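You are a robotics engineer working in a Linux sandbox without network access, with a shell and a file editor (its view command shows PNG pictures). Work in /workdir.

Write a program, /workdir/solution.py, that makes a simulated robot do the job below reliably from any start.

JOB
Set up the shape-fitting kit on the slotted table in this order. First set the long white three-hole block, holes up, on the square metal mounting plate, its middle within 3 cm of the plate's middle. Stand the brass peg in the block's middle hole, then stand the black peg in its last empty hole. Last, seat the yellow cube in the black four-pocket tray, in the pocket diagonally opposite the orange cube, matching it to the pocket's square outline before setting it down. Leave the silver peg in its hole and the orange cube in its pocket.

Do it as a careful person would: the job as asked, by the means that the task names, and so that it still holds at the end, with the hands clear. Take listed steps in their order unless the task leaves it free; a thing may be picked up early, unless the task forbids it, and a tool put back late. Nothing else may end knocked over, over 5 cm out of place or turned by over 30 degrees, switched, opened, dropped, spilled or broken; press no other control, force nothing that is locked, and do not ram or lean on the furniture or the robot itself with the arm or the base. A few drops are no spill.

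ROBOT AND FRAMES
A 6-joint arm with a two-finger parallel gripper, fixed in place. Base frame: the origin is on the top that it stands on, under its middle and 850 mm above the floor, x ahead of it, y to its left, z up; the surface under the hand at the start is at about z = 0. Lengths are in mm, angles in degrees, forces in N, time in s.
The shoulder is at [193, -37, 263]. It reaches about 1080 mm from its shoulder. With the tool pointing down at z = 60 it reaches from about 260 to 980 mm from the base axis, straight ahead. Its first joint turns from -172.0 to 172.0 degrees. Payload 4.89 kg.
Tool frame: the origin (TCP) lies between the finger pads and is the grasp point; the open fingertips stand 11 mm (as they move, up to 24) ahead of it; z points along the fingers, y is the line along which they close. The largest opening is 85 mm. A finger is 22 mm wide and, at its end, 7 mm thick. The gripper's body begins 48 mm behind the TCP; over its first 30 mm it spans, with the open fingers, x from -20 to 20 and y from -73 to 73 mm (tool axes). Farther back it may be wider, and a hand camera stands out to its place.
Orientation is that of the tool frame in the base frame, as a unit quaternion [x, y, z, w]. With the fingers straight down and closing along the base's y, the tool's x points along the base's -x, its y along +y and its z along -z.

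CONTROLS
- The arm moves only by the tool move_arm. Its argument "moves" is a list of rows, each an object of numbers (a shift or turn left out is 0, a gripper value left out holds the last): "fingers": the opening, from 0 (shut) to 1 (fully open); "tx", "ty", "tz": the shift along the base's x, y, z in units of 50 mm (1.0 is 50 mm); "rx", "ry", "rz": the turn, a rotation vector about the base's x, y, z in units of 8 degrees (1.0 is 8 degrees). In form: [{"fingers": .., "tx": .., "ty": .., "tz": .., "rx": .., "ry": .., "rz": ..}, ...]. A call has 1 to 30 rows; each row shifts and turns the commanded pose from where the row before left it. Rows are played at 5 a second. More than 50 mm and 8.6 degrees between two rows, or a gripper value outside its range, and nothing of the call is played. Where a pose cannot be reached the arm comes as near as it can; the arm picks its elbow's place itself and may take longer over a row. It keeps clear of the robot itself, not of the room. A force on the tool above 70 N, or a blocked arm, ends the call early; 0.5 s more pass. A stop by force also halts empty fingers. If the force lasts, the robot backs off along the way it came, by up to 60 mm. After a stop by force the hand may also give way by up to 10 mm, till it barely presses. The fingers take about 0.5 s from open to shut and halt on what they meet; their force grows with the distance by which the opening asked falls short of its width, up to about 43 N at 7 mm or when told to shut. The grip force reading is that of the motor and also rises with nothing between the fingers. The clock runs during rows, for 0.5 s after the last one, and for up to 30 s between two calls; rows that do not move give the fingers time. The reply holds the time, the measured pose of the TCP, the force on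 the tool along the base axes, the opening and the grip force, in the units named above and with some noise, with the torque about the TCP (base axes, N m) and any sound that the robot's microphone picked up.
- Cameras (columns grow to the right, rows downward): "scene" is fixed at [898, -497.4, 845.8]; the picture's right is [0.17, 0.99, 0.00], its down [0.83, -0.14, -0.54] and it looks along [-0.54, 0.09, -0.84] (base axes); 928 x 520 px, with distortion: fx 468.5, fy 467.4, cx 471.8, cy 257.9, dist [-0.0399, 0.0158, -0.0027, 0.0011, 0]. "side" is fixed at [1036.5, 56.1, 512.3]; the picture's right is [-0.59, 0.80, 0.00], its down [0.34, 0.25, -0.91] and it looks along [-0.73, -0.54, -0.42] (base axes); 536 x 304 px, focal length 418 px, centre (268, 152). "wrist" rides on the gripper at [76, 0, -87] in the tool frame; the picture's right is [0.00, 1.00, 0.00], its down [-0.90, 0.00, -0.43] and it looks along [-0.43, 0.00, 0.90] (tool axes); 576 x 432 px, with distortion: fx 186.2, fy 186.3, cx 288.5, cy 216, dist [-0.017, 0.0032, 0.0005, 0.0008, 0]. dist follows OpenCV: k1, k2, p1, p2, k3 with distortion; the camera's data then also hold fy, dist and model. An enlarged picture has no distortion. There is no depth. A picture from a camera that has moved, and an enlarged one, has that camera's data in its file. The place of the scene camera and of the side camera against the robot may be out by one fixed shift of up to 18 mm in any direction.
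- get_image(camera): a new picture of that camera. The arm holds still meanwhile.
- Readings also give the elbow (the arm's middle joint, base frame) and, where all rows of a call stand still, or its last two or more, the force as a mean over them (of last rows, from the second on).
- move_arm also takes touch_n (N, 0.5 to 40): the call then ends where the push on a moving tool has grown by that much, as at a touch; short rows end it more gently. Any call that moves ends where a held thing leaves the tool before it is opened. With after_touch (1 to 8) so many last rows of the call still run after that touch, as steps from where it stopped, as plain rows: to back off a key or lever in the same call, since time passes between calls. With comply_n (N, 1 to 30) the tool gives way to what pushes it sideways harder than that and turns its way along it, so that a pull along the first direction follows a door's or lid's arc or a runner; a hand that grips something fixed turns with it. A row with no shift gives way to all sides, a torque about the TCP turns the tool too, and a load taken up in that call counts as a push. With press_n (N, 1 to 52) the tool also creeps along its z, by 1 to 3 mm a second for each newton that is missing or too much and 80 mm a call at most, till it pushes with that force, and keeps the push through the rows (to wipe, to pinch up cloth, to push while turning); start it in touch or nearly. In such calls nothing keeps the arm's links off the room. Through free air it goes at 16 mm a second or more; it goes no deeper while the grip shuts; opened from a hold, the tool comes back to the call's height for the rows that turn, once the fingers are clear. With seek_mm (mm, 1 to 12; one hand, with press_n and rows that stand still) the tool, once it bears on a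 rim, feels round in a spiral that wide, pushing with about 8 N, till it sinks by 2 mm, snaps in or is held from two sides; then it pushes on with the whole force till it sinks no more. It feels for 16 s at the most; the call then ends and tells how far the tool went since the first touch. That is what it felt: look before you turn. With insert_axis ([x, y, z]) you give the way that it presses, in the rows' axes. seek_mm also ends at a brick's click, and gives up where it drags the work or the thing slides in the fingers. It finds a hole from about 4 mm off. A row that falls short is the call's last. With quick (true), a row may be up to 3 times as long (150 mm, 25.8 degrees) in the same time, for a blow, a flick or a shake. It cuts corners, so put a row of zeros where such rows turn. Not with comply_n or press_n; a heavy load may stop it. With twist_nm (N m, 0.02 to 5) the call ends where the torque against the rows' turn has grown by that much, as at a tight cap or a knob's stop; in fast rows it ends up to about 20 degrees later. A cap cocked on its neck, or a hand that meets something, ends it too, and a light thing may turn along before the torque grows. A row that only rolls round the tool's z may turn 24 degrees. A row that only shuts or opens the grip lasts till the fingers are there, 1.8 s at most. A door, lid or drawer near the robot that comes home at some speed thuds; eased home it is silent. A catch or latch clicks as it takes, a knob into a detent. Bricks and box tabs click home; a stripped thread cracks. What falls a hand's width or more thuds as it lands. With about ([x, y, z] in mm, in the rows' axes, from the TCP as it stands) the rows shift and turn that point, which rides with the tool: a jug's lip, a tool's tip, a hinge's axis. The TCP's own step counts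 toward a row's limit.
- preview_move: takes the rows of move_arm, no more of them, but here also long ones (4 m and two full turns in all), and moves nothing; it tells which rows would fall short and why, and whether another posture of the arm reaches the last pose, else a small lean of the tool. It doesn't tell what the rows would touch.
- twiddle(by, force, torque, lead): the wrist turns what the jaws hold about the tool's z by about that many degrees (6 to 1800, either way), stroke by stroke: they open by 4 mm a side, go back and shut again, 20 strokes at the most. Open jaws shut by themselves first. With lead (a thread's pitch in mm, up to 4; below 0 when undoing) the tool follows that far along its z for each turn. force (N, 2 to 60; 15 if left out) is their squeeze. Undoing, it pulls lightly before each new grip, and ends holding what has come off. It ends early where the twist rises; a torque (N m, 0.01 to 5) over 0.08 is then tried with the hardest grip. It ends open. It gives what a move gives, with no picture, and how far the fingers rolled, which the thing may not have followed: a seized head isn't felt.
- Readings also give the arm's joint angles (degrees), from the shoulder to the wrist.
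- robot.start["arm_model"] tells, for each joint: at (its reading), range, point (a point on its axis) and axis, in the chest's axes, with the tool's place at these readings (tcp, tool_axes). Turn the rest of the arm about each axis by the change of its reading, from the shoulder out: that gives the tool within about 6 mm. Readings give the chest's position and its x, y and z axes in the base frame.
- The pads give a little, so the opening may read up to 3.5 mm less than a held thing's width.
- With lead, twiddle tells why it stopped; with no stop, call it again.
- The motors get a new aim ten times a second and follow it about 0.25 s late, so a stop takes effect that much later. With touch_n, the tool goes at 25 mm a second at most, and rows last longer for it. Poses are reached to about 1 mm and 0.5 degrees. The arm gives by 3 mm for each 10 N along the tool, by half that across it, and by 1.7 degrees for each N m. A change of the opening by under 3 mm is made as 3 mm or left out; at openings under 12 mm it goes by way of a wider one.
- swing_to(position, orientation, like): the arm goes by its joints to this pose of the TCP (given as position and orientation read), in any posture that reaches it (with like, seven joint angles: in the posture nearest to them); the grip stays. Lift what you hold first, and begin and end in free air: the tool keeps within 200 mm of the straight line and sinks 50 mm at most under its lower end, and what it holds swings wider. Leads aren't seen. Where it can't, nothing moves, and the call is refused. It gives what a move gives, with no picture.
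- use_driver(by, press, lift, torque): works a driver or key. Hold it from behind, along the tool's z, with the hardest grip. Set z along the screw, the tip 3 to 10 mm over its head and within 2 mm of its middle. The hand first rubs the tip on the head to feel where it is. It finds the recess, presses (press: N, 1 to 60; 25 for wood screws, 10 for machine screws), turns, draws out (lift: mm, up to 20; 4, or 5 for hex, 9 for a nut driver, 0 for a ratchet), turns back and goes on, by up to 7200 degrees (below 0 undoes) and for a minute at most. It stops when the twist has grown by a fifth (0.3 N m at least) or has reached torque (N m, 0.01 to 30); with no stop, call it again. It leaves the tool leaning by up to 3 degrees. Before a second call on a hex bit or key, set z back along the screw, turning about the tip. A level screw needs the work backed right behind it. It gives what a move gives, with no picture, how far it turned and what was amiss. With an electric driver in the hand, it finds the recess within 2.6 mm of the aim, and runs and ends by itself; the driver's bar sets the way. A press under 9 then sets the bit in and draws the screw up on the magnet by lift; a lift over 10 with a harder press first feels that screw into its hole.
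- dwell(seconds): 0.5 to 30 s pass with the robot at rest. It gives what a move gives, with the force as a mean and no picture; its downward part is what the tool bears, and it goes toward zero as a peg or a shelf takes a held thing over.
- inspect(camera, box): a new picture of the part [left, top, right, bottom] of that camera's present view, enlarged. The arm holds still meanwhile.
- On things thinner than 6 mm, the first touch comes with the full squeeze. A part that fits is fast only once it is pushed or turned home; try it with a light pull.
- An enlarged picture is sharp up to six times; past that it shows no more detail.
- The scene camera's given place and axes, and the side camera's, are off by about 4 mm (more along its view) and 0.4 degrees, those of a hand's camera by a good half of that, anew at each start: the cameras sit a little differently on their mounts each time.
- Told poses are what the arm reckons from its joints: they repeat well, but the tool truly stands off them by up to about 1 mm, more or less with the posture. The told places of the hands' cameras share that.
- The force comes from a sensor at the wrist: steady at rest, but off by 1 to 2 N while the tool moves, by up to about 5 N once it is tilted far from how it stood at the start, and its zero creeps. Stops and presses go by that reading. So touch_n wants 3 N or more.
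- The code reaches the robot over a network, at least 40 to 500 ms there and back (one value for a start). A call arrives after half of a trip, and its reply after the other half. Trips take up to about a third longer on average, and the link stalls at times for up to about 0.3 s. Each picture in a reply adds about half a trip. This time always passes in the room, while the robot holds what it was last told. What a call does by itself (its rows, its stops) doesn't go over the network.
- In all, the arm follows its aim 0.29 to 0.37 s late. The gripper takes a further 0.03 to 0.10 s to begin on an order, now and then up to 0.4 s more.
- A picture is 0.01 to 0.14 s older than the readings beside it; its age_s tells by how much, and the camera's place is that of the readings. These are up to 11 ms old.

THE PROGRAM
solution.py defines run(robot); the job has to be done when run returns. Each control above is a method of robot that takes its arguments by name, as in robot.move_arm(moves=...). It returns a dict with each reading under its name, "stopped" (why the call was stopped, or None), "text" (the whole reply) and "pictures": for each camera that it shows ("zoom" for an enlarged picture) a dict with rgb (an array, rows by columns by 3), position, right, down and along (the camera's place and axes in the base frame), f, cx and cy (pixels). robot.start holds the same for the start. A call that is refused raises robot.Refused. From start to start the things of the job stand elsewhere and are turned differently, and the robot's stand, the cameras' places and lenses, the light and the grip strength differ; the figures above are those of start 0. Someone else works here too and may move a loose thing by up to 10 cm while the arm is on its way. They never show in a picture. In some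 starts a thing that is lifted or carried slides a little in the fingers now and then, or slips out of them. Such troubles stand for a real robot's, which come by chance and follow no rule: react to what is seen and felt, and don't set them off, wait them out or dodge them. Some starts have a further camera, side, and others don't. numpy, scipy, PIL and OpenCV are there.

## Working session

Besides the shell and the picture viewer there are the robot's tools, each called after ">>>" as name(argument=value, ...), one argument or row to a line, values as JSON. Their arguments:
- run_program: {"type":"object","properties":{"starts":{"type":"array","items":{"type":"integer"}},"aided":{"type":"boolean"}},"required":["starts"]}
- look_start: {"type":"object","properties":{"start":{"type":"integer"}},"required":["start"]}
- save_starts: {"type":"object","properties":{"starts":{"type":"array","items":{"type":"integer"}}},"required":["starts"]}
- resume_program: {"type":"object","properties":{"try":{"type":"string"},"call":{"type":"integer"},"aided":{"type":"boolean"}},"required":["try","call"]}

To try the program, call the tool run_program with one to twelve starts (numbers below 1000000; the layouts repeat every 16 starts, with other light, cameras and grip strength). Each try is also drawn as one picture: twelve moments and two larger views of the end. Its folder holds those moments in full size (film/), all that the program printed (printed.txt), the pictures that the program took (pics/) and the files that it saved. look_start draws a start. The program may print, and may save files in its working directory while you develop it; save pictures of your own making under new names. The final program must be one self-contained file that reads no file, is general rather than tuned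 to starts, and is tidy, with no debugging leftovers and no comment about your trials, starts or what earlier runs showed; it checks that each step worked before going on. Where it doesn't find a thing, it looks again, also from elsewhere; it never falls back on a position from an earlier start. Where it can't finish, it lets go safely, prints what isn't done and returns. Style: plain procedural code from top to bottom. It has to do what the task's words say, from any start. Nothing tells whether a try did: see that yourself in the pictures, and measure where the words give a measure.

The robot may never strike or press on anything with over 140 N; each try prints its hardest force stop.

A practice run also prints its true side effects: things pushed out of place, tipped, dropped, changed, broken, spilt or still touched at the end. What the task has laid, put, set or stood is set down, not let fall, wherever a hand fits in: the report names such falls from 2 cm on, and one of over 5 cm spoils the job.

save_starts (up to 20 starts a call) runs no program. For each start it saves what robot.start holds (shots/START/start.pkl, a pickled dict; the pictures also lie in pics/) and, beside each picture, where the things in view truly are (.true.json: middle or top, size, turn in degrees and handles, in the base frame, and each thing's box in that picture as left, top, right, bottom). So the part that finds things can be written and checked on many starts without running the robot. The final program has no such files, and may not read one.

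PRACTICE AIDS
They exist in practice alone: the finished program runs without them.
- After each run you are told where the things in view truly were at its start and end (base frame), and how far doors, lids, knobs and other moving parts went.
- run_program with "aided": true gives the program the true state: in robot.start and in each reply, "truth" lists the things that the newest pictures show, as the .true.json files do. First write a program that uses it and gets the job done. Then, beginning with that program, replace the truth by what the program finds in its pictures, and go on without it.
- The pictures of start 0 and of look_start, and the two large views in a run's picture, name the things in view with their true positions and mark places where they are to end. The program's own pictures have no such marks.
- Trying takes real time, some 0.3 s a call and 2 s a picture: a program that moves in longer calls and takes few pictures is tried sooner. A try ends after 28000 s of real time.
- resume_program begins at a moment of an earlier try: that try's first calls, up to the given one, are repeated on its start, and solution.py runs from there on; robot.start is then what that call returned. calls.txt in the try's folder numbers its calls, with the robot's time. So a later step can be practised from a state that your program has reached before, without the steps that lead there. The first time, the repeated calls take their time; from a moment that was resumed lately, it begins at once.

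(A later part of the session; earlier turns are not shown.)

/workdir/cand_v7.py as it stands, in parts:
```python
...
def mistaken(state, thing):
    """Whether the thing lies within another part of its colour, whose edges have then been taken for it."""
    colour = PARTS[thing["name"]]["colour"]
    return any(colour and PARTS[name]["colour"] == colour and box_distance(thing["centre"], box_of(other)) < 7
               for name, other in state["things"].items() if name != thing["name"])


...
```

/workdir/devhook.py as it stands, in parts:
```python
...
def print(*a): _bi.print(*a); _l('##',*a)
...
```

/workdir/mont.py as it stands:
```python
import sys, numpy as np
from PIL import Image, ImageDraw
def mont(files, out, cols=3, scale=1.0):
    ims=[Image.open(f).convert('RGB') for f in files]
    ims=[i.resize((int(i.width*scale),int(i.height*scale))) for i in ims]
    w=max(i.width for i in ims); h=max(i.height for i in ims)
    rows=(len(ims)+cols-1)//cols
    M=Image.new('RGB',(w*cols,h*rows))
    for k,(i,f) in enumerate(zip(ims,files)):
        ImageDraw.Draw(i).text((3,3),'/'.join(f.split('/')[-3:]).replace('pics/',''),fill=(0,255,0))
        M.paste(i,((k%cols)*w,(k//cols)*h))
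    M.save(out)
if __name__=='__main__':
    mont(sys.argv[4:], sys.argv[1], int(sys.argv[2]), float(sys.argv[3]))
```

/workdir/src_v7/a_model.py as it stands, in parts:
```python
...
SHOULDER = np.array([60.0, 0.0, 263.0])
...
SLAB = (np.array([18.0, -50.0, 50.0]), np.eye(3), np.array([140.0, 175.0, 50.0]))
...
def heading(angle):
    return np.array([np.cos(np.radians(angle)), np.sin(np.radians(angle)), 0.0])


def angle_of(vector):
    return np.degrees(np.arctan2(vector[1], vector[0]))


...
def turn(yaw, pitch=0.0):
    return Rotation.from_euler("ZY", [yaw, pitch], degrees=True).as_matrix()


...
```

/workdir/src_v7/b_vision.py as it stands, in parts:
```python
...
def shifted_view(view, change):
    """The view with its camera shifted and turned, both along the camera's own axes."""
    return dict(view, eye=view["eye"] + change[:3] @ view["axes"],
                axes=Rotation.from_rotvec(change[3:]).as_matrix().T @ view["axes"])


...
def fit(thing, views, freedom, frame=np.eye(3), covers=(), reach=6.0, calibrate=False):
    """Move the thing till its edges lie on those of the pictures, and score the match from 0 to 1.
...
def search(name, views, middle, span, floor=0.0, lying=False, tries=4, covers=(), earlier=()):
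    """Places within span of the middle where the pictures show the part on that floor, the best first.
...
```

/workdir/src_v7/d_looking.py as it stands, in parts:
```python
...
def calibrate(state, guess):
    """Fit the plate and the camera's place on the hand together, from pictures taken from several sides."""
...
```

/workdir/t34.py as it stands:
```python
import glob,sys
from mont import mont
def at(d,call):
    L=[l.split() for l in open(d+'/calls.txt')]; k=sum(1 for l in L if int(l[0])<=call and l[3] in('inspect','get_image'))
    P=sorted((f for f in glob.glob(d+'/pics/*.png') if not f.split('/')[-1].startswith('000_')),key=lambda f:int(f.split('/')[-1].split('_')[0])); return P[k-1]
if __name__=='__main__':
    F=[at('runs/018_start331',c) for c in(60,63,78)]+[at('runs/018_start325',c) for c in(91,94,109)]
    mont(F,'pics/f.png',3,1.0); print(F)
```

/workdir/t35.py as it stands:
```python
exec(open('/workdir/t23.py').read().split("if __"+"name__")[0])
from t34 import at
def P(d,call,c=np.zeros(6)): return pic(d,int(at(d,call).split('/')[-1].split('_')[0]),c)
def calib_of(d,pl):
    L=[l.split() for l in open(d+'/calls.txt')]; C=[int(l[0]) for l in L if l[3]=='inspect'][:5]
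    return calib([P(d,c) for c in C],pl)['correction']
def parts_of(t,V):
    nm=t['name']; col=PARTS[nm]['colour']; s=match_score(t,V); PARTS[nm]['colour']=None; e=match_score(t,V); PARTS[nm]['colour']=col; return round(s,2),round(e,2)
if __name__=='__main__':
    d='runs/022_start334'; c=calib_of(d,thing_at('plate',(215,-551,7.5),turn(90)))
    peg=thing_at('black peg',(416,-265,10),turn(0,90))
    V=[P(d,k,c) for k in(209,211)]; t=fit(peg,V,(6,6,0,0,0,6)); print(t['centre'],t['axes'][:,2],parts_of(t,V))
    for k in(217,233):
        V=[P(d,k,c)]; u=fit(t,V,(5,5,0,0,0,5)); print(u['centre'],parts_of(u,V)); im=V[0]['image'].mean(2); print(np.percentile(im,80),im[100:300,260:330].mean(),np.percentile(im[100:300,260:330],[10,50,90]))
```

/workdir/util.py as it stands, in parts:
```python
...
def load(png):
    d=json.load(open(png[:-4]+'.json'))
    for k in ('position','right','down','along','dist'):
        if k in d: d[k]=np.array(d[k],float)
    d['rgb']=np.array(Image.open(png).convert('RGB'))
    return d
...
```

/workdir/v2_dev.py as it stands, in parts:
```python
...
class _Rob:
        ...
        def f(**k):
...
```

>>> run_program(
  starts=[715,716,717,718,719,720,721,722,723,724,725,726],
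)

```text
start 715: the program ran to its end; ended at 524 s after 290 calls; force stops 0; side effects: none; picture: runs/030_start715/film.png
truly, at the start (base frame, mm): peg block middle [229.0, -272.0, 15.0], turned 90.0 degrees; mounting plate top [215.0, -551.0, 15.0], turned 90.0 degrees; brass peg middle [325.0, -200.0, 30.0], turned 90.0 degrees; peg block's middle hole top [229.0, -272.0, 5.0], turned 90.0 degrees; plastic peg middle [308.0, -326.0, 30.0], turned 179.0 degrees; peg block's right hole top [229.0, -227.0, 5.0], turned 90.0 degrees; yellow cube middle [604.0, -753.0, 25.0], turned 93.0 degrees; pallet's back right pocket top [516.0, -520.0, 4.0], turned 90.0 degrees; hopper lid middle [653.0, -171.0, 148.0], turned to -0.0 degrees (shut 0.0, open 110.0); feeder power switch middle [571.0, -191.0, 115.0], turned to -12.0 degrees (shut -12.0, open 12.0); socket screw middle [645.0, -147.0, 104.0], turned 125.0 degrees; socket screw middle [654.0, -201.0, 104.0], turned 95.0 degrees; screw feeder middle [670.0, -171.0, 75.0], turned 90.0 degrees; feeder cord middle [555.0, -70.0, 14.0]; feeder plug middle [702.0, -60.0, 29.0], turned 90.0 degrees
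truly, at the end (base frame, mm): peg block middle [216.0, -552.0, 30.0], turned 90.0 degrees; mounting plate top [215.0, -551.0, 15.0], turned 90.0 degrees; brass peg middle [216.0, -552.0, 50.0], turned -130.0 degrees; peg block's middle hole top [216.0, -552.0, 20.0], turned 90.0 degrees; plastic peg middle [217.0, -507.0, 50.0], turned 172.0 degrees; peg block's right hole top [216.0, -507.0, 20.0], turned 90.0 degrees; yellow cube middle [516.0, -520.0, 29.0], turned 90.0 degrees; pallet's back right pocket top [516.0, -520.0, 4.0], turned 90.0 degrees; aluminium peg middle [216.0, -597.0, 50.0], turned 90.0 degrees; cube pallet middle [545.0, -550.0, 9.0], turned 90.0 degrees; red cube middle [202.0, -824.0, 25.0], turned 68.0 degrees; orange cube middle [575.0, -579.0, 29.0], turned 90.0 degrees
truly, parts that move: hopper lid turns from 0 (shut) to 110 (open) degrees: -0 at the start, -0 to -0 on the way, -0 at the end; feeder power switch turns from -12 (shut) to 12 (open) degrees: -12 at the start, -12 to -12 on the way, -12 at the end; pendant power button slides from 0 (shut) to 2 (open) mm: -0 at the start, -0 to -0 on the way, -0 at the end; emergency stop button slides from 0 (shut) to 5 (open) mm: 0 at the start, 0 to 0 on the way, 0 at the end
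The block is in place.
Trouble: the brass peg slipped out of the fingers.
The brass peg was put down, to be taken afresh.
Trouble: the brass peg slipped out of the fingers.
Trouble: stopped in row 1: the held thing left the tool; the commanded pose is now the measured one.
Trouble: the brass peg slipped out of the fingers.
The brass peg is in place.
The black peg is in place.
The yellow cube is in place.
The kit is set up.

start 716: the program ran to its end; ended at 630 s after 295 calls; force stops 0; side effects: none; picture: runs/030_start716/film.png
truly, at the start (base frame, mm): peg block middle [558.0, -348.0, 15.0], turned 0.0 degrees; mounting plate top [348.0, -215.0, 15.0], turned 0.0 degrees; brass peg middle [700.0, -325.0, 30.0], turned 0.0 degrees; peg block's middle hole top [558.0, -348.0, 5.0], turned 0.0 degrees; plastic peg middle [485.0, -597.0, 30.0], turned -159.0 degrees; peg block's right hole top [603.0, -348.0, 5.0], turned 0.0 degrees; yellow cube middle [62.0, -663.0, 25.0], turned 75.0 degrees; pallet's back right pocket top [379.0, -516.0, 4.0], turned 0.0 degrees; aluminium peg middle [513.0, -348.0, 35.0], turned 0.0 degrees
truly, at the end (base frame, mm): peg block middle [349.0, -215.0, 30.0], turned 0.0 degrees; mounting plate top [348.0, -215.0, 15.0], turned 0.0 degrees; brass peg middle [349.0, -215.0, 50.0], turned 117.0 degrees; peg block's middle hole top [349.0, -215.0, 20.0], turned 0.0 degrees; plastic peg middle [394.0, -216.0, 50.0], turned 81.0 degrees; peg block's right hole top [394.0, -215.0, 20.0], turned 0.0 degrees; yellow cube middle [380.0, -516.0, 29.0], turned 90.0 degrees; pallet's back right pocket top [380.0, -516.0, 4.0], turned 0.0 degrees; aluminium peg middle [304.0, -215.0, 50.0], turned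 0.0 degrees; red cube middle [76.0, -202.0, 25.0], turned -22.0 degrees
truly, parts that move: feeder power switch turns from -12 (shut) to 12 (open) degrees: -12 at the start, -12 to -12 on the way, -12 at the end; hopper lid turns from 0 (shut) to 110 (open) degrees: -0 at the start, -0 to -0 on the way, -0 at the end; emergency stop button slides from 0 (shut) to 5 (open) mm: 0 at the start, 0 to 0 on the way, 0 at the end; pendant power button slides from 0 (shut) to 2 (open) mm: -0 at the start, -0 to -0 on the way, -0 at the end
The block is in place.
Trouble: the brass peg slipped out of the fingers.
The brass peg was put down, to be taken afresh.
Trouble: the brass peg slipped out of the fingers.
The brass peg is in place.
The black peg is in place.
The yellow cube is in place.
The kit is set up.

start 717: the program ran to its end; ended at 413 s after 212 calls; force stops 0; side effects: none; picture: runs/030_start717/film.png
truly, at the start (base frame, mm): peg block middle [433.0, -145.0, 15.0], turned 90.0 degrees; mounting plate top [215.0, -501.0, 15.0], turned 90.0 degrees; brass peg middle [325.0, -150.0, 30.0], turned 90.0 degrees; peg block's middle hole top [433.0, -145.0, 5.0], turned 90.0 degrees; plastic peg middle [497.0, -175.0, 30.0], turned -127.0 degrees; peg block's right hole top [433.0, -100.0, 5.0], turned 90.0 degrees; yellow cube middle [710.0, -569.0, 25.0], turned -135.0 degrees; pallet's back right pocket top [516.0, -470.0, 4.0], turned 90.0 degrees; feeder power switch middle [571.0, -141.0, 115.0], turned to -12.0 degrees (shut -12.0, open 12.0); aluminium peg middle [433.0, -190.0, 35.0], turned 90.0 degrees; hopper lid middle [653.0, -121.0, 148.0], turned to -0.0 degrees (shut 0.0, open 110.0); socket screw middle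 [610.0, -126.0, 104.0], turned 173.0 degrees; socket screw middle [654.0, -151.0, 104.0], turned 95.0 degrees; socket screw middle [645.0, -97.0, 104.0], turned 125.0 degrees; screw feeder middle [670.0, -121.0, 75.0], turned 90.0 degrees; feeder cord middle [555.0, -20.0, 14.0]
truly, at the end (base frame, mm): peg block middle [216.0, -501.0, 30.0], turned 90.0 degrees; mounting plate top [215.0, -501.0, 15.0], turned 90.0 degrees; brass peg middle [216.0, -501.0, 50.0], turned 61.0 degrees; peg block's middle hole top [216.0, -501.0, 20.0], turned 90.0 degrees; plastic peg middle [215.0, -457.0, 50.0], turned 157.0 degrees; peg block's right hole top [216.0, -456.0, 20.0], turned 90.0 degrees; yellow cube middle [516.0, -471.0, 29.0], turned -180.0 degrees; pallet's back right pocket top [516.0, -470.0, 4.0], turned 90.0 degrees; aluminium peg middle [217.0, -546.0, 50.0], turned 90.0 degrees; cube pallet middle [545.0, -500.0, 9.0], turned 90.0 degrees; red cube middle [202.0, -774.0, 25.0], turned 68.0 degrees; orange cube middle [575.0, -529.0, 29.0], turned 90.0 degrees
truly, parts that move: feeder power switch turns from -12 (shut) to 12 (open) degrees: -12 at the start, -12 to -12 on the way, -12 at the end; hopper lid turns from 0 (shut) to 110 (open) degrees: -0 at the start, -0 to -0 on the way, -0 at the end; pendant power button slides from 0 (shut) to 2 (open) mm: -0 at the start, -0 to -0 on the way, -0 at the end; emergency stop button slides from 0 (shut) to 5 (open) mm: 0 at the start, 0 to 0 on the way, 0 at the end
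The block is in place.
The brass peg is in place.
Trouble: the black peg slipped out of the fingers.
The black peg is in place.
The yellow cube is in place.
The kit is set up.

start 718: the program ran to its end; ended at 398 s after 181 calls; force stops 0; side effects: none; picture: runs/030_start718/film.png
truly, at the start (base frame, mm): peg block middle [350.0, -391.0, 15.0], turned 90.0 degrees; mounting plate top [215.0, -552.0, 15.0], turned 90.0 degrees; brass peg middle [325.0, -200.0, 30.0], turned 90.0 degrees; peg block's middle hole top [350.0, -391.0, 5.0], turned 90.0 degrees; plastic peg middle [508.0, -193.0, 30.0], turned -125.0 degrees; peg block's right hole top [350.0, -346.0, 5.0], turned 90.0 degrees; yellow cube middle [471.0, -650.0, 25.0], turned 90.0 degrees; pallet's back right pocket top [516.0, -521.0, 4.0], turned 90.0 degrees; aluminium peg middle [350.0, -436.0, 35.0], turned 90.0 degrees; feeder power switch middle [571.0, -192.0, 115.0], turned to -12.0 degrees (shut -12.0, open 12.0)
truly, at the end (base frame, mm): peg block middle [215.0, -551.0, 30.0], turned 91.0 degrees; mounting plate top [215.0, -552.0, 15.0], turned 90.0 degrees; brass peg middle [215.0, -551.0, 50.0], turned 61.0 degrees; peg block's middle hole top [215.0, -551.0, 20.0], turned 91.0 degrees; plastic peg middle [214.0, -506.0, 50.0], turned 146.0 degrees; peg block's right hole top [214.0, -506.0, 20.0], turned 91.0 degrees; yellow cube middle [515.0, -521.0, 29.0], turned 90.0 degrees; pallet's back right pocket top [516.0, -521.0, 4.0], turned 90.0 degrees; aluminium peg middle [215.0, -596.0, 50.0], turned 91.0 degrees; cube pallet middle [545.0, -550.0, 9.0], turned 90.0 degrees; red cube middle [202.0, -824.0, 25.0], turned 68.0 degrees;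 orange cube middle [575.0, -580.0, 29.0], turned 90.0 degrees
truly, parts that move: feeder power switch turns from -12 (shut) to 12 (open) degrees: -12 at the start, -12 to -12 on the way, -12 at the end; hopper lid turns from 0 (shut) to 110 (open) degrees: -0 at the start, -0 to -0 on the way, -0 at the end; upper table drawer slides from 0 (shut) to 360 (open) mm: 0 at the start, 0 to 0 on the way, 0 at the end
The block is in place.
The brass peg is in place.
The black peg is in place.
The yellow cube is in place.
The kit is set up.

start 719: the program ran to its end; ended at 393 s after 186 calls; force stops 0; side effects: none; picture: runs/030_start719/film.png
truly, at the start (base frame, mm): peg block middle [383.0, -506.0, 15.0], turned 90.0 degrees; mounting plate top [215.0, -551.0, 15.0], turned 90.0 degrees; brass peg middle [325.0, -200.0, 30.0], turned 90.0 degrees; peg block's middle hole top [383.0, -506.0, 5.0], turned 90.0 degrees; plastic peg middle [494.0, -411.0, 30.0], turned -47.0 degrees; peg block's right hole top [383.0, -461.0, 5.0], turned 90.0 degrees; yellow cube middle [715.0, -573.0, 25.0], turned -80.0 degrees; pallet's back right pocket top [516.0, -520.0, 4.0], turned 90.0 degrees; feeder power switch middle [571.0, -191.0, 115.0], turned to -12.0 degrees (shut -12.0, open 12.0); aluminium peg middle [383.0, -551.0, 35.0], turned 90.0 degrees; cube pallet middle [545.0, -550.0, 9.0], turned 90.0 degrees; orange cube middle [575.0, -579.0, 29.0], turned 90.0 degrees; socket screw middle [654.0, -201.0, 104.0], turned 95.0 degrees; hopper lid middle [653.0, -171.0, 148.0], turned to -0.0 degrees (shut 0.0, open 110.0); socket screw middle [645.0, -147.0, 104.0], turned 125.0 degrees; screw feeder middle [670.0, -171.0,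 75.0], turned 90.0 degrees
truly, at the end (base frame, mm): peg block middle [217.0, -552.0, 30.0], turned 90.0 degrees; mounting plate top [215.0, -551.0, 15.0], turned 90.0 degrees; brass peg middle [217.0, -552.0, 50.0], turned 59.0 degrees; peg block's middle hole top [217.0, -552.0, 20.0], turned 90.0 degrees; plastic peg middle [217.0, -507.0, 50.0], turned -79.0 degrees; peg block's right hole top [217.0, -507.0, 20.0], turned 90.0 degrees; yellow cube middle [516.0, -520.0, 29.0], turned -90.0 degrees; pallet's back right pocket top [516.0, -520.0, 4.0], turned 90.0 degrees; aluminium peg middle [216.0, -597.0, 50.0], turned 90.0 degrees; cube pallet middle [545.0, -550.0, 9.0], turned 90.0 degrees; red cube middle [202.0, -824.0, 25.0], turned 68.0 degrees; orange cube middle [575.0, -579.0, 29.0], turned 90.0 degrees
truly, parts that move: feeder power switch turns from -12 (shut) to 12 (open) degrees: -12 at the start, -12 to -12 on the way, -12 at the end; hopper lid turns from 0 (shut) to 110 (open) degrees: -0 at the start, -0 to -0 on the way, -0 at the end; pendant power button slides from 0 (shut) to 2 (open) mm: -0 at the start, -0 to -0 on the way, -0 at the end; emergency stop button slides from 0 (shut) to 5 (open) mm: 0 at the start, 0 to 0 on the way, 0 at the end
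The block is in place.
The brass peg is in place.
The black peg is in place.
The yellow cube is in place.
The kit is set up.

start 720: the program ran to its end; ended at 421 s after 213 calls; force stops 0; side effects: none; picture: runs/030_start720/film.png
truly, at the start (base frame, mm): peg block middle [278.0, -364.0, 15.0], turned 90.0 degrees; mounting plate top [215.0, -551.0, 15.0], turned 90.0 degrees; brass peg middle [325.0, -200.0, 30.0], turned 90.0 degrees; peg block's middle hole top [278.0, -364.0, 5.0], turned 90.0 degrees; plastic peg middle [653.0, -449.0, 30.0], turned -37.0 degrees; peg block's right hole top [278.0, -319.0, 5.0], turned 90.0 degrees; yellow cube middle [724.0, -532.0, 25.0], turned -13.0 degrees; pallet's back right pocket top [516.0, -520.0, 4.0], turned 90.0 degrees; aluminium peg middle [278.0, -409.0, 35.0], turned 90.0 degrees; feeder power switch middle [571.0, -191.0, 115.0], turned to -12.0 degrees (shut -12.0, open 12.0); socket screw middle [610.0, -176.0, 104.0], turned 173.0 degrees; cube pallet middle [545.0, -550.0, 9.0], turned 90.0 degrees; hopper lid middle [653.0, -171.0, 148.0], turned to -0.0 degrees (shut 0.0, open 110.0); socket screw middle [654.0, -201.0, 104.0], turned 95.0 degrees; orange cube middle [575.0, -579.0, 29.0], turned 90.0 degrees
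truly, at the end (base frame, mm): peg block middle [216.0, -551.0, 30.0], turned 90.0 degrees; mounting plate top [215.0, -551.0, 15.0], turned 90.0 degrees; brass peg middle [216.0, -551.0, 50.0], turned 62.0 degrees; peg block's middle hole top [216.0, -551.0, 20.0], turned 90.0 degrees; plastic peg middle [216.0, -507.0, 50.0], turned -82.0 degrees; peg block's right hole top [216.0, -506.0, 20.0], turned 90.0 degrees; yellow cube middle [515.0, -520.0, 29.0], turned -90.0 degrees; pallet's back right pocket top [516.0, -520.0, 4.0], turned 90.0 degrees; aluminium peg middle [216.0, -596.0, 50.0], turned 90.0 degrees; cube pallet middle [545.0, -550.0, 9.0], turned 90.0 degrees; red cube middle [202.0, -824.0, 25.0], turned 68.0 degrees; orange cube middle [575.0, -579.0, 29.0], turned 90.0 degrees
truly, parts that move: feeder power switch turns from -12 (shut) to 12 (open) degrees: -12 at the start, -12 to -12 on the way, -12 at the end; hopper lid turns from 0 (shut) to 110 (open) degrees: -0 at the start, -0 to -0 on the way, -0 at the end; pendant power button slides from 0 (shut) to 2 (open) mm: -0 at the start, -0 to -0 on the way, -0 at the end; emergency stop button slides from 0 (shut) to 5 (open) mm: 0 at the start, 0 to 0 on the way, 0 at the end
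The block is in place.
Trouble: the brass peg slipped out of the fingers.
The brass peg is in place.
The black peg is in place.
The yellow cube is in place.
The kit is set up.

start 721: the program ran to its end; ended at 430 s after 188 calls; force stops 0; side effects: none; picture: runs/030_start721/film.png
truly, at the start (base frame, mm): peg block middle [437.0, -161.0, 15.0], turned 90.0 degrees; mounting plate top [215.0, -552.0, 15.0], turned 90.0 degrees; brass peg middle [325.0, -200.0, 30.0], turned 90.0 degrees; peg block's middle hole top [437.0, -161.0, 5.0], turned 90.0 degrees; plastic peg middle [558.0, -310.0, 30.0], turned -71.0 degrees; peg block's right hole top [437.0, -116.0, 5.0], turned 90.0 degrees; yellow cube middle [651.0, -635.0, 25.0], turned -2.0 degrees; pallet's back right pocket top [516.0, -521.0, 4.0], turned 90.0 degrees; aluminium peg middle [437.0, -206.0, 35.0], turned 90.0 degrees
truly, at the end (base frame, mm): peg block middle [215.0, -552.0, 30.0], turned 90.0 degrees; mounting plate top [215.0, -552.0, 15.0], turned 90.0 degrees; brass peg middle [215.0, -552.0, 50.0], turned 60.0 degrees; peg block's middle hole top [215.0, -552.0, 20.0], turned 90.0 degrees; plastic peg middle [215.0, -507.0, 50.0], turned 154.0 degrees; peg block's right hole top [215.0, -507.0, 20.0], turned 90.0 degrees; yellow cube middle [515.0, -520.0, 29.0], turned -90.0 degrees; pallet's back right pocket top [516.0, -521.0, 4.0], turned 90.0 degrees; aluminium peg middle [215.0, -597.0, 50.0], turned 90.0 degrees; cube pallet middle [545.0, -550.0, 9.0], turned 90.0 degrees; red cube middle [202.0, -824.0, 25.0], turned 68.0 degrees; orange cube middle [575.0, -580.0, 29.0], turned 90.0 degrees
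truly, parts that move: feeder power switch turns from -12 (shut) to 12 (open) degrees: -12 at the start, -12 to -12 on the way, -12 at the end; hopper lid turns from 0 (shut) to 110 (open) degrees: -0 at the start, -0 to -0 on the way, -0 at the end; pendant power button slides from 0 (shut) to 2 (open) mm: -0 at the start, -0 to -0 on the way, -0 at the end; emergency stop button slides from 0 (shut) to 5 (open) mm: 0 at the start, 0 to 0 on the way, 0 at the end
The block is in place.
The brass peg is in place.
The black peg is in place.
The yellow cube is in place.
The kit is set up.

start 722: the program ran to its end; ended at 417 s after 185 calls; force stops 0; side effects: none; picture: runs/030_start722/film.png
truly, at the start (base frame, mm): peg block middle [309.0, -425.0, 15.0], turned 0.0 degrees; mounting plate top [248.0, -215.0, 15.0], turned 0.0 degrees; brass peg middle [600.0, -325.0, 30.0], turned 0.0 degrees; peg block's middle hole top [309.0, -425.0, 5.0], turned 0.0 degrees; plastic peg middle [448.0, -649.0, 30.0], turned -3.0 degrees; peg block's right hole top [354.0, -425.0, 5.0], turned 0.0 degrees; yellow cube middle [101.0, -863.0, 25.0], turned -156.0 degrees; pallet's back right pocket top [279.0, -516.0, 4.0], turned 0.0 degrees; emergency stop button middle [-75.0, -953.0, 60.0], slid to 0.0 (shut 0.0, open 5.0); pendant power button middle [-27.0, -950.0, 44.0], slid to -0.0 (shut 0.0, open 2.0); blue cube middle [-49.0, -575.0, 25.0], turned 3.0 degrees; teach pendant middle [-54.0, -1038.0, 14.0], turned 0.0 degrees
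truly, at the end (base frame, mm): peg block middle [249.0, -214.0, 30.0], turned 0.0 degrees; mounting plate top [248.0, -215.0, 15.0], turned 0.0 degrees; brass peg middle [250.0, -214.0, 50.0], turned -134.0 degrees; peg block's middle hole top [249.0, -214.0, 20.0], turned 0.0 degrees; plastic peg middle [295.0, -215.0, 50.0], turned -168.0 degrees; peg block's right hole top [294.0, -214.0, 20.0], turned 0.0 degrees; yellow cube middle [280.0, -516.0, 29.0], turned -180.0 degrees; pallet's back right pocket top [280.0, -516.0, 4.0], turned 0.0 degrees; aluminium peg middle [204.0, -214.0, 50.0], turned 0.0 degrees; red cube middle [-24.0, -202.0, 25.0], turned -22.0 degrees
truly, parts that move: emergency stop button slides from 0 (shut) to 5 (open) mm: 0 at the start, 0 to 0 on the way, 0 at the end; pendant power button slides from 0 (shut) to 2 (open) mm: -0 at the start, -0 to -0 on the way, -0 at the end; feeder power switch turns from -12 (shut) to 12 (open) degrees: -12 at the start, -12 to -12 on the way, -12 at the end; hopper lid turns from 0 (shut) to 110 (open) degrees: -0 at the start, -0 to -0 on the way, -0 at the end; upper table drawer slides from 0 (shut) to 360 (open) mm: 0 at the start, 0 to 0 on the way, 0 at the end
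The block is in place.
The brass peg is in place.
The black peg is in place.
The yellow cube is in place.
The kit is set up.

start 723: the program ran to its end; ended at 340 s after 184 calls; force stops 0; side effects: none; picture: runs/030_start723/film.png
truly, at the start (base frame, mm): peg block middle [586.0, 99.0, 15.0], turned 135.0 degrees; mounting plate top [542.0, -238.0, 15.0], turned 135.0 degrees; brass peg middle [371.0, 88.0, 30.0], turned 135.0 degrees; peg block's middle hole top [586.0, 99.0, 5.0], turned 135.0 degrees; plastic peg middle [486.0, 139.0, 30.0], turned -107.0 degrees; peg block's right hole top [555.0, 131.0, 5.0], turned 135.0 degrees; yellow cube middle [1033.0, -114.0, 25.0], turned -158.0 degrees; pallet's back right pocket top [733.0, -4.0, 4.0], turned 135.0 degrees; feeder power switch middle [539.0, 268.0, 115.0], turned to -12.0 degrees (shut -12.0, open 12.0); socket screw middle [556.0, 306.0, 104.0], turned -142.0 degrees; hopper lid middle [583.0, 340.0, 148.0], turned to -0.0 degrees (shut 0.0, open 110.0); socket screw middle [560.0, 352.0, 104.0], turned 170.0 degrees; socket screw middle [605.0, 320.0, 104.0], turned 140.0 degrees; screw feeder middle [595.0, 353.0, 75.0], turned 135.0 degrees; feeder cord middle [442.0, 343.0, 14.0]; aluminium peg middle [618.0, 68.0, 35.0], turned 135.0 degrees
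truly, at the end (base frame, mm): peg block middle [543.0, -238.0, 30.0], turned 135.0 degrees; mounting plate top [542.0, -238.0, 15.0], turned 135.0 degrees; brass peg middle [542.0, -237.0, 50.0], turned 105.0 degrees; peg block's middle hole top [543.0, -238.0, 20.0], turned 135.0 degrees; plastic peg middle [511.0, -206.0, 50.0], turned -152.0 degrees; peg block's right hole top [511.0, -206.0, 20.0], turned 135.0 degrees; yellow cube middle [732.0, -4.0, 29.0], turned -45.0 degrees; pallet's back right pocket top [733.0, -4.0, 4.0], turned 135.0 degrees; aluminium peg middle [574.0, -270.0, 50.0], turned 135.0 degrees; cube pallet middle [774.0, -4.0, 9.0], turned 135.0 degrees; red cube middle [725.0, -440.0, 25.0], turned 113.0 degrees; orange cube middle [816.0, -4.0, 29.0], turned 135.0 degrees
truly, parts that move: feeder power switch turns from -12 (shut) to 12 (open) degrees: -12 at the start, -12 to -12 on the way, -12 at the end; hopper lid turns from 0 (shut) to 110 (open) degrees: -0 at the start, -0 to -0 on the way, -0 at the end; emergency stop button slides from 0 (shut) to 5 (open) mm: 0 at the start, 0 to 0 on the way, 0 at the end
The block is in place.
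The brass peg is in place.
The black peg is in place.
The yellow cube is in place.
The kit is set up.

start 724: the program ran to its end; ended at 345 s after 180 calls; force stops 0; side effects: none; picture: runs/030_start724/film.png
truly, at the start (base frame, mm): peg block middle [541.0, -150.0, 15.0], turned 0.0 degrees; mounting plate top [348.0, -215.0, 15.0], turned 0.0 degrees; brass peg middle [700.0, -325.0, 30.0], turned 0.0 degrees; peg block's middle hole top [541.0, -150.0, 5.0], turned 0.0 degrees; plastic peg middle [758.0, -439.0, 30.0], turned -18.0 degrees; peg block's right hole top [586.0, -150.0, 5.0], turned 0.0 degrees; yellow cube middle [77.0, -714.0, 25.0], turned 23.0 degrees; pallet's back right pocket top [379.0, -516.0, 4.0], turned 0.0 degrees; aluminium peg middle [496.0, -150.0, 35.0], turned 0.0 degrees
truly, at the end (base frame, mm): peg block middle [349.0, -214.0, 30.0], turned 0.0 degrees; mounting plate top [348.0, -215.0, 15.0], turned 0.0 degrees; brass peg middle [349.0, -215.0, 50.0], turned -134.0 degrees; peg block's middle hole top [349.0, -214.0, 20.0], turned 0.0 degrees; plastic peg middle [394.0, -215.0, 50.0], turned -153.0 degrees; peg block's right hole top [394.0, -214.0, 20.0], turned 0.0 degrees; yellow cube middle [380.0, -516.0, 29.0], turned 0.0 degrees; pallet's back right pocket top [380.0, -516.0, 4.0], turned 0.0 degrees; aluminium peg middle [304.0, -215.0, 50.0], turned 0.0 degrees; red cube middle [76.0, -202.0, 25.0], turned -22.0 degrees
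truly, parts that move: feeder power switch turns from -12 (shut) to 12 (open) degrees: -12 at the start, -12 to -12 on the way, -12 at the end; hopper lid turns from 0 (shut) to 110 (open) degrees: -0 at the start, -0 to -0 on the way, -0 at the end; emergency stop button slides from 0 (shut) to 5 (open) mm: 0 at the start, 0 to 0 on the way, 0 at the end; pendant power button slides from 0 (shut) to 2 (open) mm: -0 at the start, -0 to -0 on the way, -0 at the end
The block is in place.
The brass peg is in place.
The black peg is in place.
The yellow cube is in place.
The kit is set up.

start 725: the program ran to its end; ended at 603 s after 346 calls; force stops 0; side effects: none; picture: runs/030_start725/film.png
truly, at the start (base frame, mm): peg block middle [351.0, -475.0, 15.0], turned 90.0 degrees; mounting plate top [215.0, -551.0, 15.0], turned 90.0 degrees; brass peg middle [325.0, -200.0, 30.0], turned 90.0 degrees; peg block's middle hole top [351.0, -475.0, 5.0], turned 90.0 degrees; plastic peg middle [440.0, -357.0, 30.0], turned 164.0 degrees; peg block's right hole top [351.0, -430.0, 5.0], turned 90.0 degrees; yellow cube middle [439.0, -765.0, 25.0], turned -58.0 degrees; pallet's back right pocket top [516.0, -520.0, 4.0], turned 90.0 degrees
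truly, at the end (base frame, mm): peg block middle [215.0, -551.0, 30.0], turned 90.0 degrees; mounting plate top [215.0, -551.0, 15.0], turned 90.0 degrees; brass peg middle [215.0, -550.0, 50.0], turned 61.0 degrees; peg block's middle hole top [215.0, -551.0, 20.0], turned 90.0 degrees; plastic peg middle [216.0, -506.0, 50.0], turned 134.0 degrees; peg block's right hole top [215.0, -506.0, 20.0], turned 90.0 degrees; yellow cube middle [516.0, -520.0, 29.0], turned -90.0 degrees; pallet's back right pocket top [516.0, -520.0, 4.0], turned 90.0 degrees; aluminium peg middle [215.0, -596.0, 50.0], turned 90.0 degrees; cube pallet middle [545.0, -550.0, 9.0], turned 90.0 degrees; red cube middle [202.0, -824.0, 25.0], turned 68.0 degrees; orange cube middle [575.0, -579.0, 29.0], turned 90.0 degrees
truly, parts that move: feeder power switch turns from -12 (shut) to 12 (open) degrees: -12 at the start, -12 to -12 on the way, -12 at the end; hopper lid turns from 0 (shut) to 110 (open) degrees: -0 at the start, -0 to -0 on the way, -0 at the end; emergency stop button slides from 0 (shut) to 5 (open) mm: 0 at the start, 0 to 0 on the way, 0 at the end
Trouble: the mounting plate was not found.
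Trouble: the mounting plate was not found.
The block is in place.
The brass peg is in place.
The black peg is in place.
The yellow cube is in place.
The kit is set up.

start 726: the program ran to its end; ended at 365 s after 189 calls; force stops 0; side effects: none; picture: runs/030_start726/film.png
truly, at the start (base frame, mm): peg block middle [552.0, -229.0, 15.0], turned 0.0 degrees; mounting plate top [248.0, -215.0, 15.0], turned 0.0 degrees; brass peg middle [600.0, -325.0, 30.0], turned 0.0 degrees; peg block's middle hole top [552.0, -229.0, 5.0], turned 0.0 degrees; plastic peg middle [399.0, -454.0, 30.0], turned 62.0 degrees; peg block's right hole top [597.0, -229.0, 5.0], turned 0.0 degrees; yellow cube middle [199.0, -684.0, 25.0], turned -101.0 degrees; pallet's back right pocket top [279.0, -516.0, 4.0], turned 0.0 degrees; blue cube middle [-49.0, -575.0, 25.0], turned 3.0 degrees; orange cube middle [220.0, -575.0, 29.0], turned 0.0 degrees; cube pallet middle [250.0, -545.0, 9.0], turned 0.0 degrees; red cube middle [-24.0, -202.0, 25.0], turned -22.0 degrees; white cube middle [-173.0, -277.0, 25.0], turned -25.0 degrees; drilled aluminium bar middle [246.0, -829.0, 6.0], turned 0.0 degrees
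truly, at the end (base frame, mm): peg block middle [249.0, -215.0, 30.0], turned 0.0 degrees; mounting plate top [248.0, -215.0, 15.0], turned 0.0 degrees; brass peg middle [250.0, -214.0, 50.0], turned -135.0 degrees; peg block's middle hole top [249.0, -215.0, 20.0], turned 0.0 degrees; plastic peg middle [295.0, -214.0, 50.0], turned -61.0 degrees; peg block's right hole top [294.0, -215.0, 20.0], turned 0.0 degrees; yellow cube middle [280.0, -516.0, 29.0], turned -90.0 degrees; pallet's back right pocket top [279.0, -516.0, 4.0], turned 0.0 degrees; aluminium peg middle [204.0, -215.0, 50.0], turned 0.0 degrees; red cube middle [-24.0, -202.0, 25.0], turned -22.0 degrees
truly, parts that move: feeder power switch turns from -12 (shut) to 12 (open) degrees: -12 at the start, -12 to -12 on the way, -12 at the end; hopper lid turns from 0 (shut) to 110 (open) degrees: -0 at the start, -0 to -0 on the way, -0 at the end; pendant power button slides from 0 (shut) to 2 (open) mm: -0 at the start, -0 to -0 on the way, -0 at the end; emergency stop button slides from 0 (shut) to 5 (open) mm: 0 at the start, 0 to 0 on the way, 0 at the end
The block is in place.
The brass peg is in place.
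The black peg is in place.
The yellow cube is in place.
The kit is set up.
```

```bash
cd /workdir
awk '$4=="inspect"{printf "%s ", $1}' runs/030_start725/calls.txt; echo; python3 -c "
from t34 import *
d='runs/030_start725'
C=[int(l.split()[0]) for l in open(d+'/calls.txt') if l.split()[3]=='inspect']
mont([at(d,c) for c in C[:35]],'pics/f.png',5,0.42)"
```

```text
43 45 47 49 51 54 56 58 60 62 65 67 69 71 73 133 135 137 139 141 144 146 148 150 152 155 157 159 161 163 207 209 211 213 215 217 219 224 227 230 233 236 242 244 246 248 253 256 259 262 265 267 269 271 277 279 281 283 288 291 294 297 300 306 308 310 312 314 316 321 324 327 330 333 339 341 343 345 
```

View /workdir/pics/f.png

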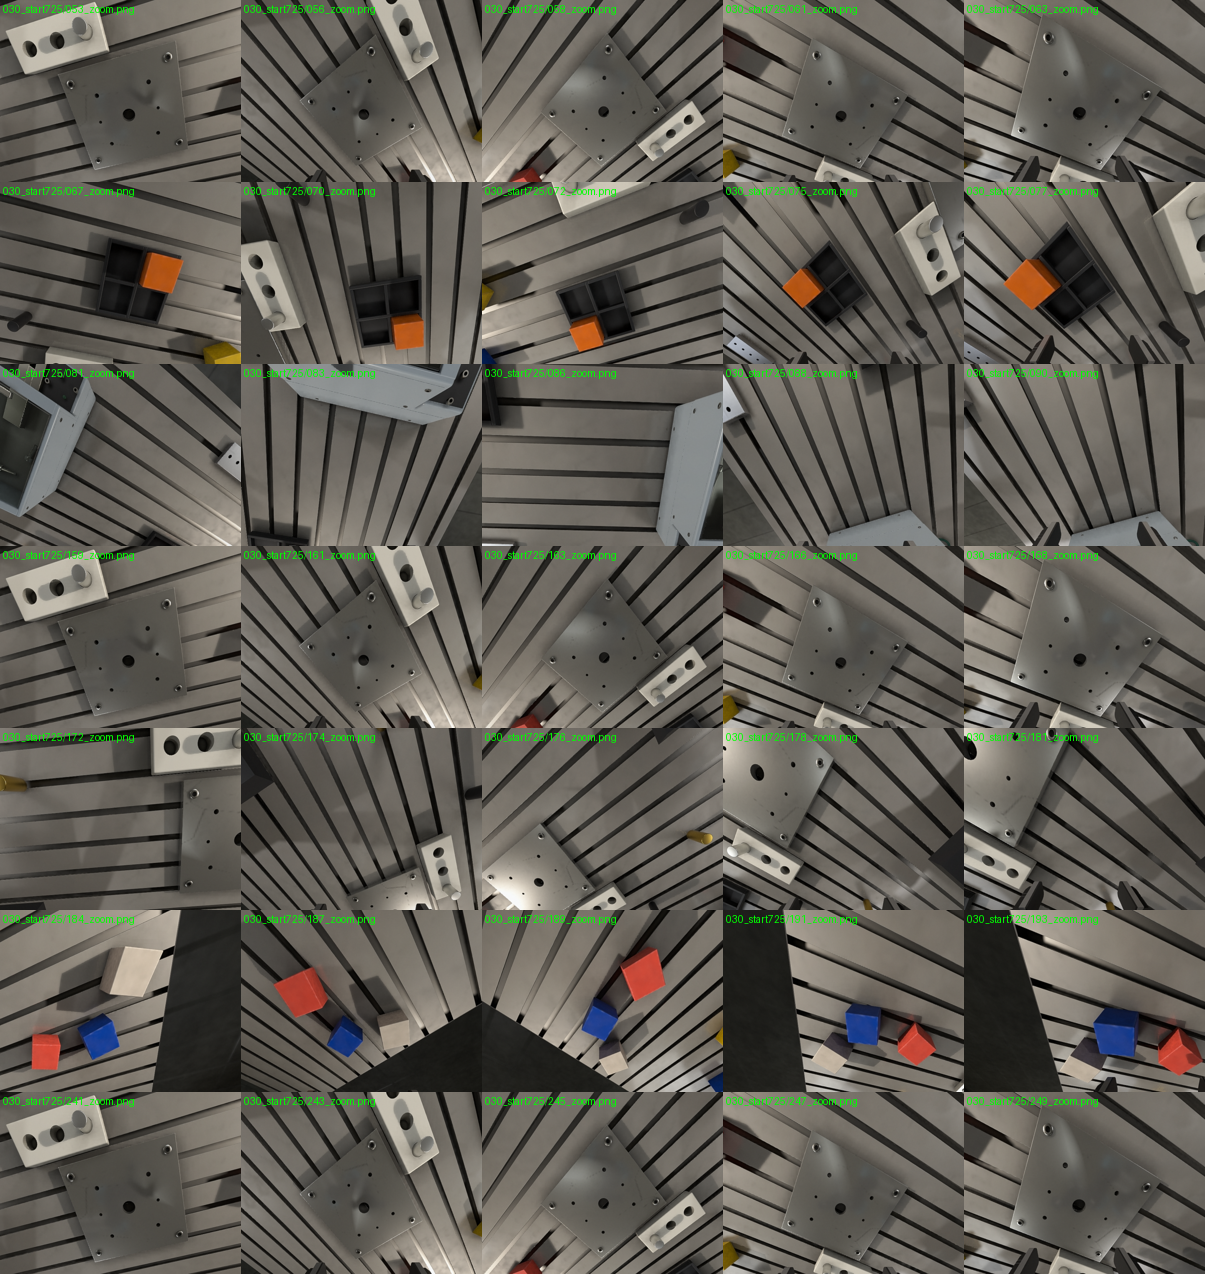

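```bash
cd /workdir; cat > t49.py <<'E'
exec(open('/workdir/t35.py').read().split("if __"+"name__")[0]); exec(open('/workdir/src/e_job.py').read())
def cal(d,g,I):
    G=globals(); G['view_from_above']=G['take_view']=lambda *a,**k:P(d,next(I)); G['follow']=lambda *a:0; G['pose_of']=lambda s:np.zeros(5)
    return calibrate({},g)
def one(d,rounds=1):
    L=[l.split() for l in open(d+'/calls.txt')]; groups=[[[],[]]]
    for l in L:
        if l[3]=='get_image':
            if groups[-1][1]: groups.append([[],[]])
            groups[-1][0].append(int(l[0]))
        if l[3]=='inspect': groups[-1][1].append(int(l[0]))
    sc=json.load(open(d+'/pics/000_scene.json')); eye,along=np.array(sc['position']),np.array(sc['along']); aim=angle_of(eye-along*eye[2]/along[2]-SHOULDER)
    for r,(G,I) in enumerate(groups[:rounds]):
        gs=search('plate',[P(d,k) for k in G],SHOULDER+450*heading(aim),800,covers=[SLAB]); I=iter(I); out=[]
        for g in gs[:3 if r<rounds-1 else 1]:
            p=cal(d,g,I); out.append((p['centre'][:2].round(1).tolist(),round(float(p['score']),2),p['correction'][:3].round(1).tolist()))
        print(d[5:],[round(float(g['merit']),2) for g in gs],out,flush=True)
if __name__=='__main__':
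    for d in sys.argv[1:]: one(d,3 if d.endswith('725') else 1)
E
python3 t49.py runs/030_start725 runs/030_start71* runs/030_start72[0-46] > o0.txt 2>&1 & python3 t49.py runs/027_start6* > o1.txt 2>&1; wait; cat o0.txt o1.txt
```

```text
030_start725 [0.74, 0.37, 0.35, 0.31] [([219.8, -553.0], 0.44, [-10.1, -2.0, -3.1]), ([520.8, -517.2], 0.3, [-2.0, 2.0, -18.1]), ([670.8, -335.1], 0.33, [5.0, -4.5, -3.1])]
030_start725 [0.67, 0.37, 0.33, 0.28] [([217.3, -552.8], 0.57, [-6.1, -3.1, -4.3]), ([230.7, -361.5], 0.33, [-1.5, 3.8, -18.0]), ([226.4, -949.8], 0.28, [0.5, 4.8, -0.2])]
030_start725 [0.75, 0.37, 0.35, 0.32] [([215.9, -552.2], 0.87, [-2.0, -3.7, -4.1])]
030_start715 [0.92, 0.53, 0.36, 0.35] [([215.8, -552.6], 0.81, [-1.4, -2.2, -2.7])]
030_start716 [0.56, 0.56, 0.4, 0.39] [([64.4, -1015.4], 0.36, [1.7, -3.2, -3.7])]
030_start717 [0.97, 0.45, 0.39, 0.36] [([214.8, -502.0], 0.75, [-0.1, -0.3, 0.6])]
030_start718 [0.9, 0.44, 0.37, 0.33] [([215.1, -551.2], 0.84, [-0.4, 0.2, -1.9])]
030_start719 [1.04, 0.45, 0.4, 0.29] [([215.3, -551.1], 0.78, [-1.7, -2.4, 0.3])]
030_start720 [0.69, 0.4, 0.39, 0.28] [([215.4, -552.3], 0.85, [-1.6, -0.7, 3.4])]
030_start721 [0.67, 0.39, 0.35, 0.26] [([214.9, -552.0], 0.69, [-1.1, 1.2, 0.8])]
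030_start722 [0.8, 0.56, 0.42, 0.33] [([248.5, -214.1], 0.86, [-1.2, 1.5, -5.0])]
030_start723 [1.06, 0.42, 0.39, 0.34] [([542.1, -237.9], 0.87, [0.3, 0.2, -1.9])]
030_start724 [1.04, 0.54, 0.43, 0.35] [([349.4, -214.3], 0.92, [0.5, -0.4, 3.0])]
030_start726 [0.65, 0.58, 0.42, 0.36] [([249.0, -216.1], 0.85, [-1.0, 1.2, -5.7])]
027_start607 [0.72, 0.47, 0.39, 0.24] [([214.0, -551.0], 0.8, [-0.1, 0.1, -1.3])]
027_start608 [0.99, 0.38, 0.35, 0.26] [([215.6, -551.8], 0.88, [-0.6, -0.1, 0.9])]
027_start609 [0.58, 0.37, 0.35, 0.34] [([213.5, -551.3], 0.84, [-0.0, 0.4, -5.0])]
027_start610 [0.69, 0.58, 0.43, 0.38] [([248.9, -213.7], 0.87, [-3.8, -0.1, -3.8])]
027_start611 [0.97, 0.4, 0.34, 0.32] [([541.3, -239.1], 0.88, [1.1, 2.6, -1.7])]
027_start612 [0.73, 0.48, 0.4, 0.4] [([348.1, -214.3], 0.81, [2.4, 1.4, 1.2])]
027_start613 [1.07, 0.43, 0.43, 0.4] [([215.0, -552.1], 0.87, [-0.3, 1.7, -0.4])]
027_start614 [0.72, 0.56, 0.4, 0.35] [([248.9, -214.2], 0.85, [0.4, -1.1, -4.6])]
027_start615 [1.01, 0.46, 0.39, 0.34] [([214.3, -550.9], 0.7, [-2.7, -0.8, 0.6])]
027_start616 [0.67, 0.41, 0.35, 0.35] [([164.9, -551.9], 0.73, [-1.0, -0.8, -5.7])]
027_start617 [0.87, 0.54, 0.38, 0.38] [([248.8, -214.3], 0.75, [-0.8, -1.4, -2.5])]
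027_start618 [0.81, 0.54, 0.43, 0.39] [([397.2, 94.9], 0.87, [-1.3, -1.5, -3.2])]
```

```bash
cd /workdir; cat > t50.py <<'E'
exec(open('/workdir/t49.py').read().split("if __"+"name__")[0])
import time
def gather(d,rounds):
    L=[l.split() for l in open(d+'/calls.txt')]; groups=[[[],[]]]
    for l in L:
        if l[3]=='get_image':
            if groups[-1][1]: groups.append([[],[]])
            groups[-1][0].append(int(l[0]))
        if l[3]=='inspect': groups[-1][1].append(int(l[0]))
    sc=json.load(open(d+'/pics/000_scene.json')); eye,along=np.array(sc['position']),np.array(sc['along']); aim=angle_of(eye-along*eye[2]/along[2]-SHOULDER)
    out=[]
    for G,I in groups[:rounds]:
        gs=search('plate',[P(d,k) for k in G],SHOULDER+450*heading(aim),800,covers=[SLAB])
        k=1 if d.endswith('716') else 0
        out.append((d,gs[k],I[5*k:5*k+5]))
    return out
if __name__=='__main__':
    R=[]
    for d in sys.argv[2:]:
        try: R+=gather(d,3 if d.endswith('725') else 1)
        except Exception as e: print(d,e)
    pickle.dump(R,open(sys.argv[1],'wb'))
E
python3 t50.py cal_a.pkl runs/030_start* runs/026_start* & python3 t50.py cal_b.pkl runs/027_start* runs/024_start*; wait
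cat > t51.py <<'E'
exec(open('/workdir/t49.py').read().split("if __"+"name__")[0])
R=pickle.load(open('cal_a.pkl','rb'))
def show(p): return '%s y%.1f s%.2f %s %s'%(p['centre'][:2],angle_of(p['axes'][:,0]),p['score'],p['correction'][:3],np.degrees(p['correction'][3:]))
for d,g,I in R:
    if not d.endswith('725'): continue
    V=[P(d,k) for k in I]; print('guess',g['centre'],angle_of(g['axes'][:,0]))
    for yaw in(0,90):
        for back in(0,-7,7):
            ch=np.r_[back*Z,0,0,0]; p=dict(g,axes=g['axes']@turn(yaw)); out=[]
            for it in range(3):
                p=fit(p,[shifted_view(v,ch) for v in V],(8,8,0,0,0,5),reach=8,calibrate=True); ch=ch+p['correction']; p['correction']=ch; out.append(show(p))
            print(yaw,back,out[0],' => ',out[1][-60:],out[2].split('s')[1][:4])
E
python3 t51.py
```

```text
guess [ 219.5 -556.4    7.5] 89.9823282787437
0 0 [ 219.8 -553. ] y90.2 s0.44 [-10.1  -2.   -3.1] [-0.2  1.6  0.6]  =>  9.9 -553.3] y90.5 s0.47 [-11.5  -2.4  -3.4] [-0.3  1.9  0.5] 0.47
0 -7 [ 219.8 -553. ] y90.2 s0.43 [-9.8 -2.  -3.2] [-0.2  1.6  0.6]  =>  9.9 -553.3] y90.5 s0.47 [-11.5  -2.4  -3.4] [-0.3  1.9  0.5] 0.47
0 7 [ 219.8 -553.1] y90.2 s0.43 [-10.2  -2.   -3.2] [-0.2  1.6  0.6]  =>  9.9 -553.3] y90.5 s0.47 [-11.5  -2.4  -3.4] [-0.3  1.9  0.5] 0.47
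90 0 [ 220.  -552.9] y-179.7 s0.30 [-8.1 -3.6  7.5] [0.1 1.2 0.5]  =>  [ 220. -553.] y-179.6 s0.30 [-9.  -3.4  7.6] [0.1 1.4 0.5] 0.30
90 -7 [ 219.6 -558. ] y-179.8 s0.29 [ 0.5  0.9 -8.9] [ 0.4 -0.1  0. ]  =>  19.6 -557.9] y-179.9 s0.30 [ 1.5  1.5 -9.3] [ 0.5 -0.3  0. ] 0.30
90 7 [ 220.  -552.9] y-179.7 s0.30 [-8.1 -3.6  7.5] [0.1 1.2 0.5]  =>  [ 220. -553.] y-179.6 s0.30 [-9.  -3.4  7.6] [0.1 1.4 0.5] 0.30
guess [ 219.  -557.6    7.5] 90.34018833548741
0 0 [ 217.6 -552.8] y90.1 s0.56 [-6.5 -2.9 -4.3] [-0.1  1.   0.4]  =>   215.6 -552.4] y90.1 s0.88 [-3.  -4.1 -4.1] [-0.1  0.4  0.2] 0.89
0 -7 [ 218.1 -553. ] y90.1 s0.49 [-7.7 -2.6 -4.1] [-0.2  1.2  0.5]  =>   215.6 -552.4] y90.1 s0.88 [-3.1 -4.1 -4.1] [-0.1  0.4  0.2] 0.88
0 7 [ 217.3 -552.8] y90.1 s0.57 [-6.1 -3.1 -4.3] [-0.1  0.9  0.4]  =>   215.6 -552.4] y90.1 s0.88 [-3.  -4.1 -4.1] [-0.1  0.4  0.2] 0.89
90 0 [ 219.8 -553.1] y-179.7 s0.33 [-8.4 -3.6  7.6] [0.  1.3 0.5]  =>  [ 219.7 -553.2] y-179.7 s0.32 [-9.8 -3.3  7.9] [0.1 1.5 0.6] 0.32
90 -7 [ 219.5 -559.4] y-179.6 s0.29 [ -0.9   5.3 -12.7] [ 0.6  0.1 -0. ]  =>  6 -559.4] y-179.5 s0.30 [ -1.    6.  -12.7] [ 0.7  0.2 -0.1] 0.30
90 7 [ 219.8 -553.1] y-179.7 s0.33 [-8.5 -3.6  7.6] [0.  1.3 0.5]  =>  [ 219.8 -553.2] y-179.7 s0.32 [-9.8 -3.2  7.9] [0.1 1.5 0.6] 0.32
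guess [ 219.6 -556.     7.5] 90.11685757717625
0 0 [ 219.2 -552.6] y90.3 s0.43 [-8.  -1.7 -2.8] [-0.1  1.2  0.3]  =>   215.7 -552.2] y90.4 s0.89 [-2.  -4.1 -4. ] [-0.1  0.3 -0.1] 0.89
0 -7 [ 215.9 -552.2] y90.2 s0.87 [-2.  -3.7 -4.1] [-0.   0.2  0. ]  =>   215.7 -552.2] y90.2 s0.89 [-1.7 -4.1 -4.2] [-0.1  0.1  0. ] 0.89
0 7 [ 219.6 -553. ] y90.2 s0.47 [-9.4 -1.7 -3. ] [-0.2  1.5  0.5]  =>   219.1 -553.1] y90.5 s0.47 [-9.4 -1.9 -3. ] [-0.1  1.6  0.3] 0.89
90 0 [ 220.2 -553. ] y-179.7 s0.30 [-7.  -3.   7.4] [0.2 1.  0.4]  =>  [ 220.2 -553. ] y-179.6 s0.31 [-8.  -2.9  7.4] [0.2 1.2 0.3] 0.31
90 -7 [ 219.5 -557.7] y-179.8 s0.29 [ 0.6  0.2 -8.1] [ 0.3 -0.1 -0. ]  =>  [ 220.2 -557.2] y-179.7 s0.29 [-0.4 -0.9 -5.4] [0.5 0.  0. ] 0.29
90 7 [ 220.2 -553. ] y-179.7 s0.30 [-7.  -3.   7.4] [0.2 1.  0.4]  =>  [ 220.2 -553. ] y-179.6 s0.31 [-7.9 -2.8  7.4] [0.2 1.2 0.3] 0.31
```

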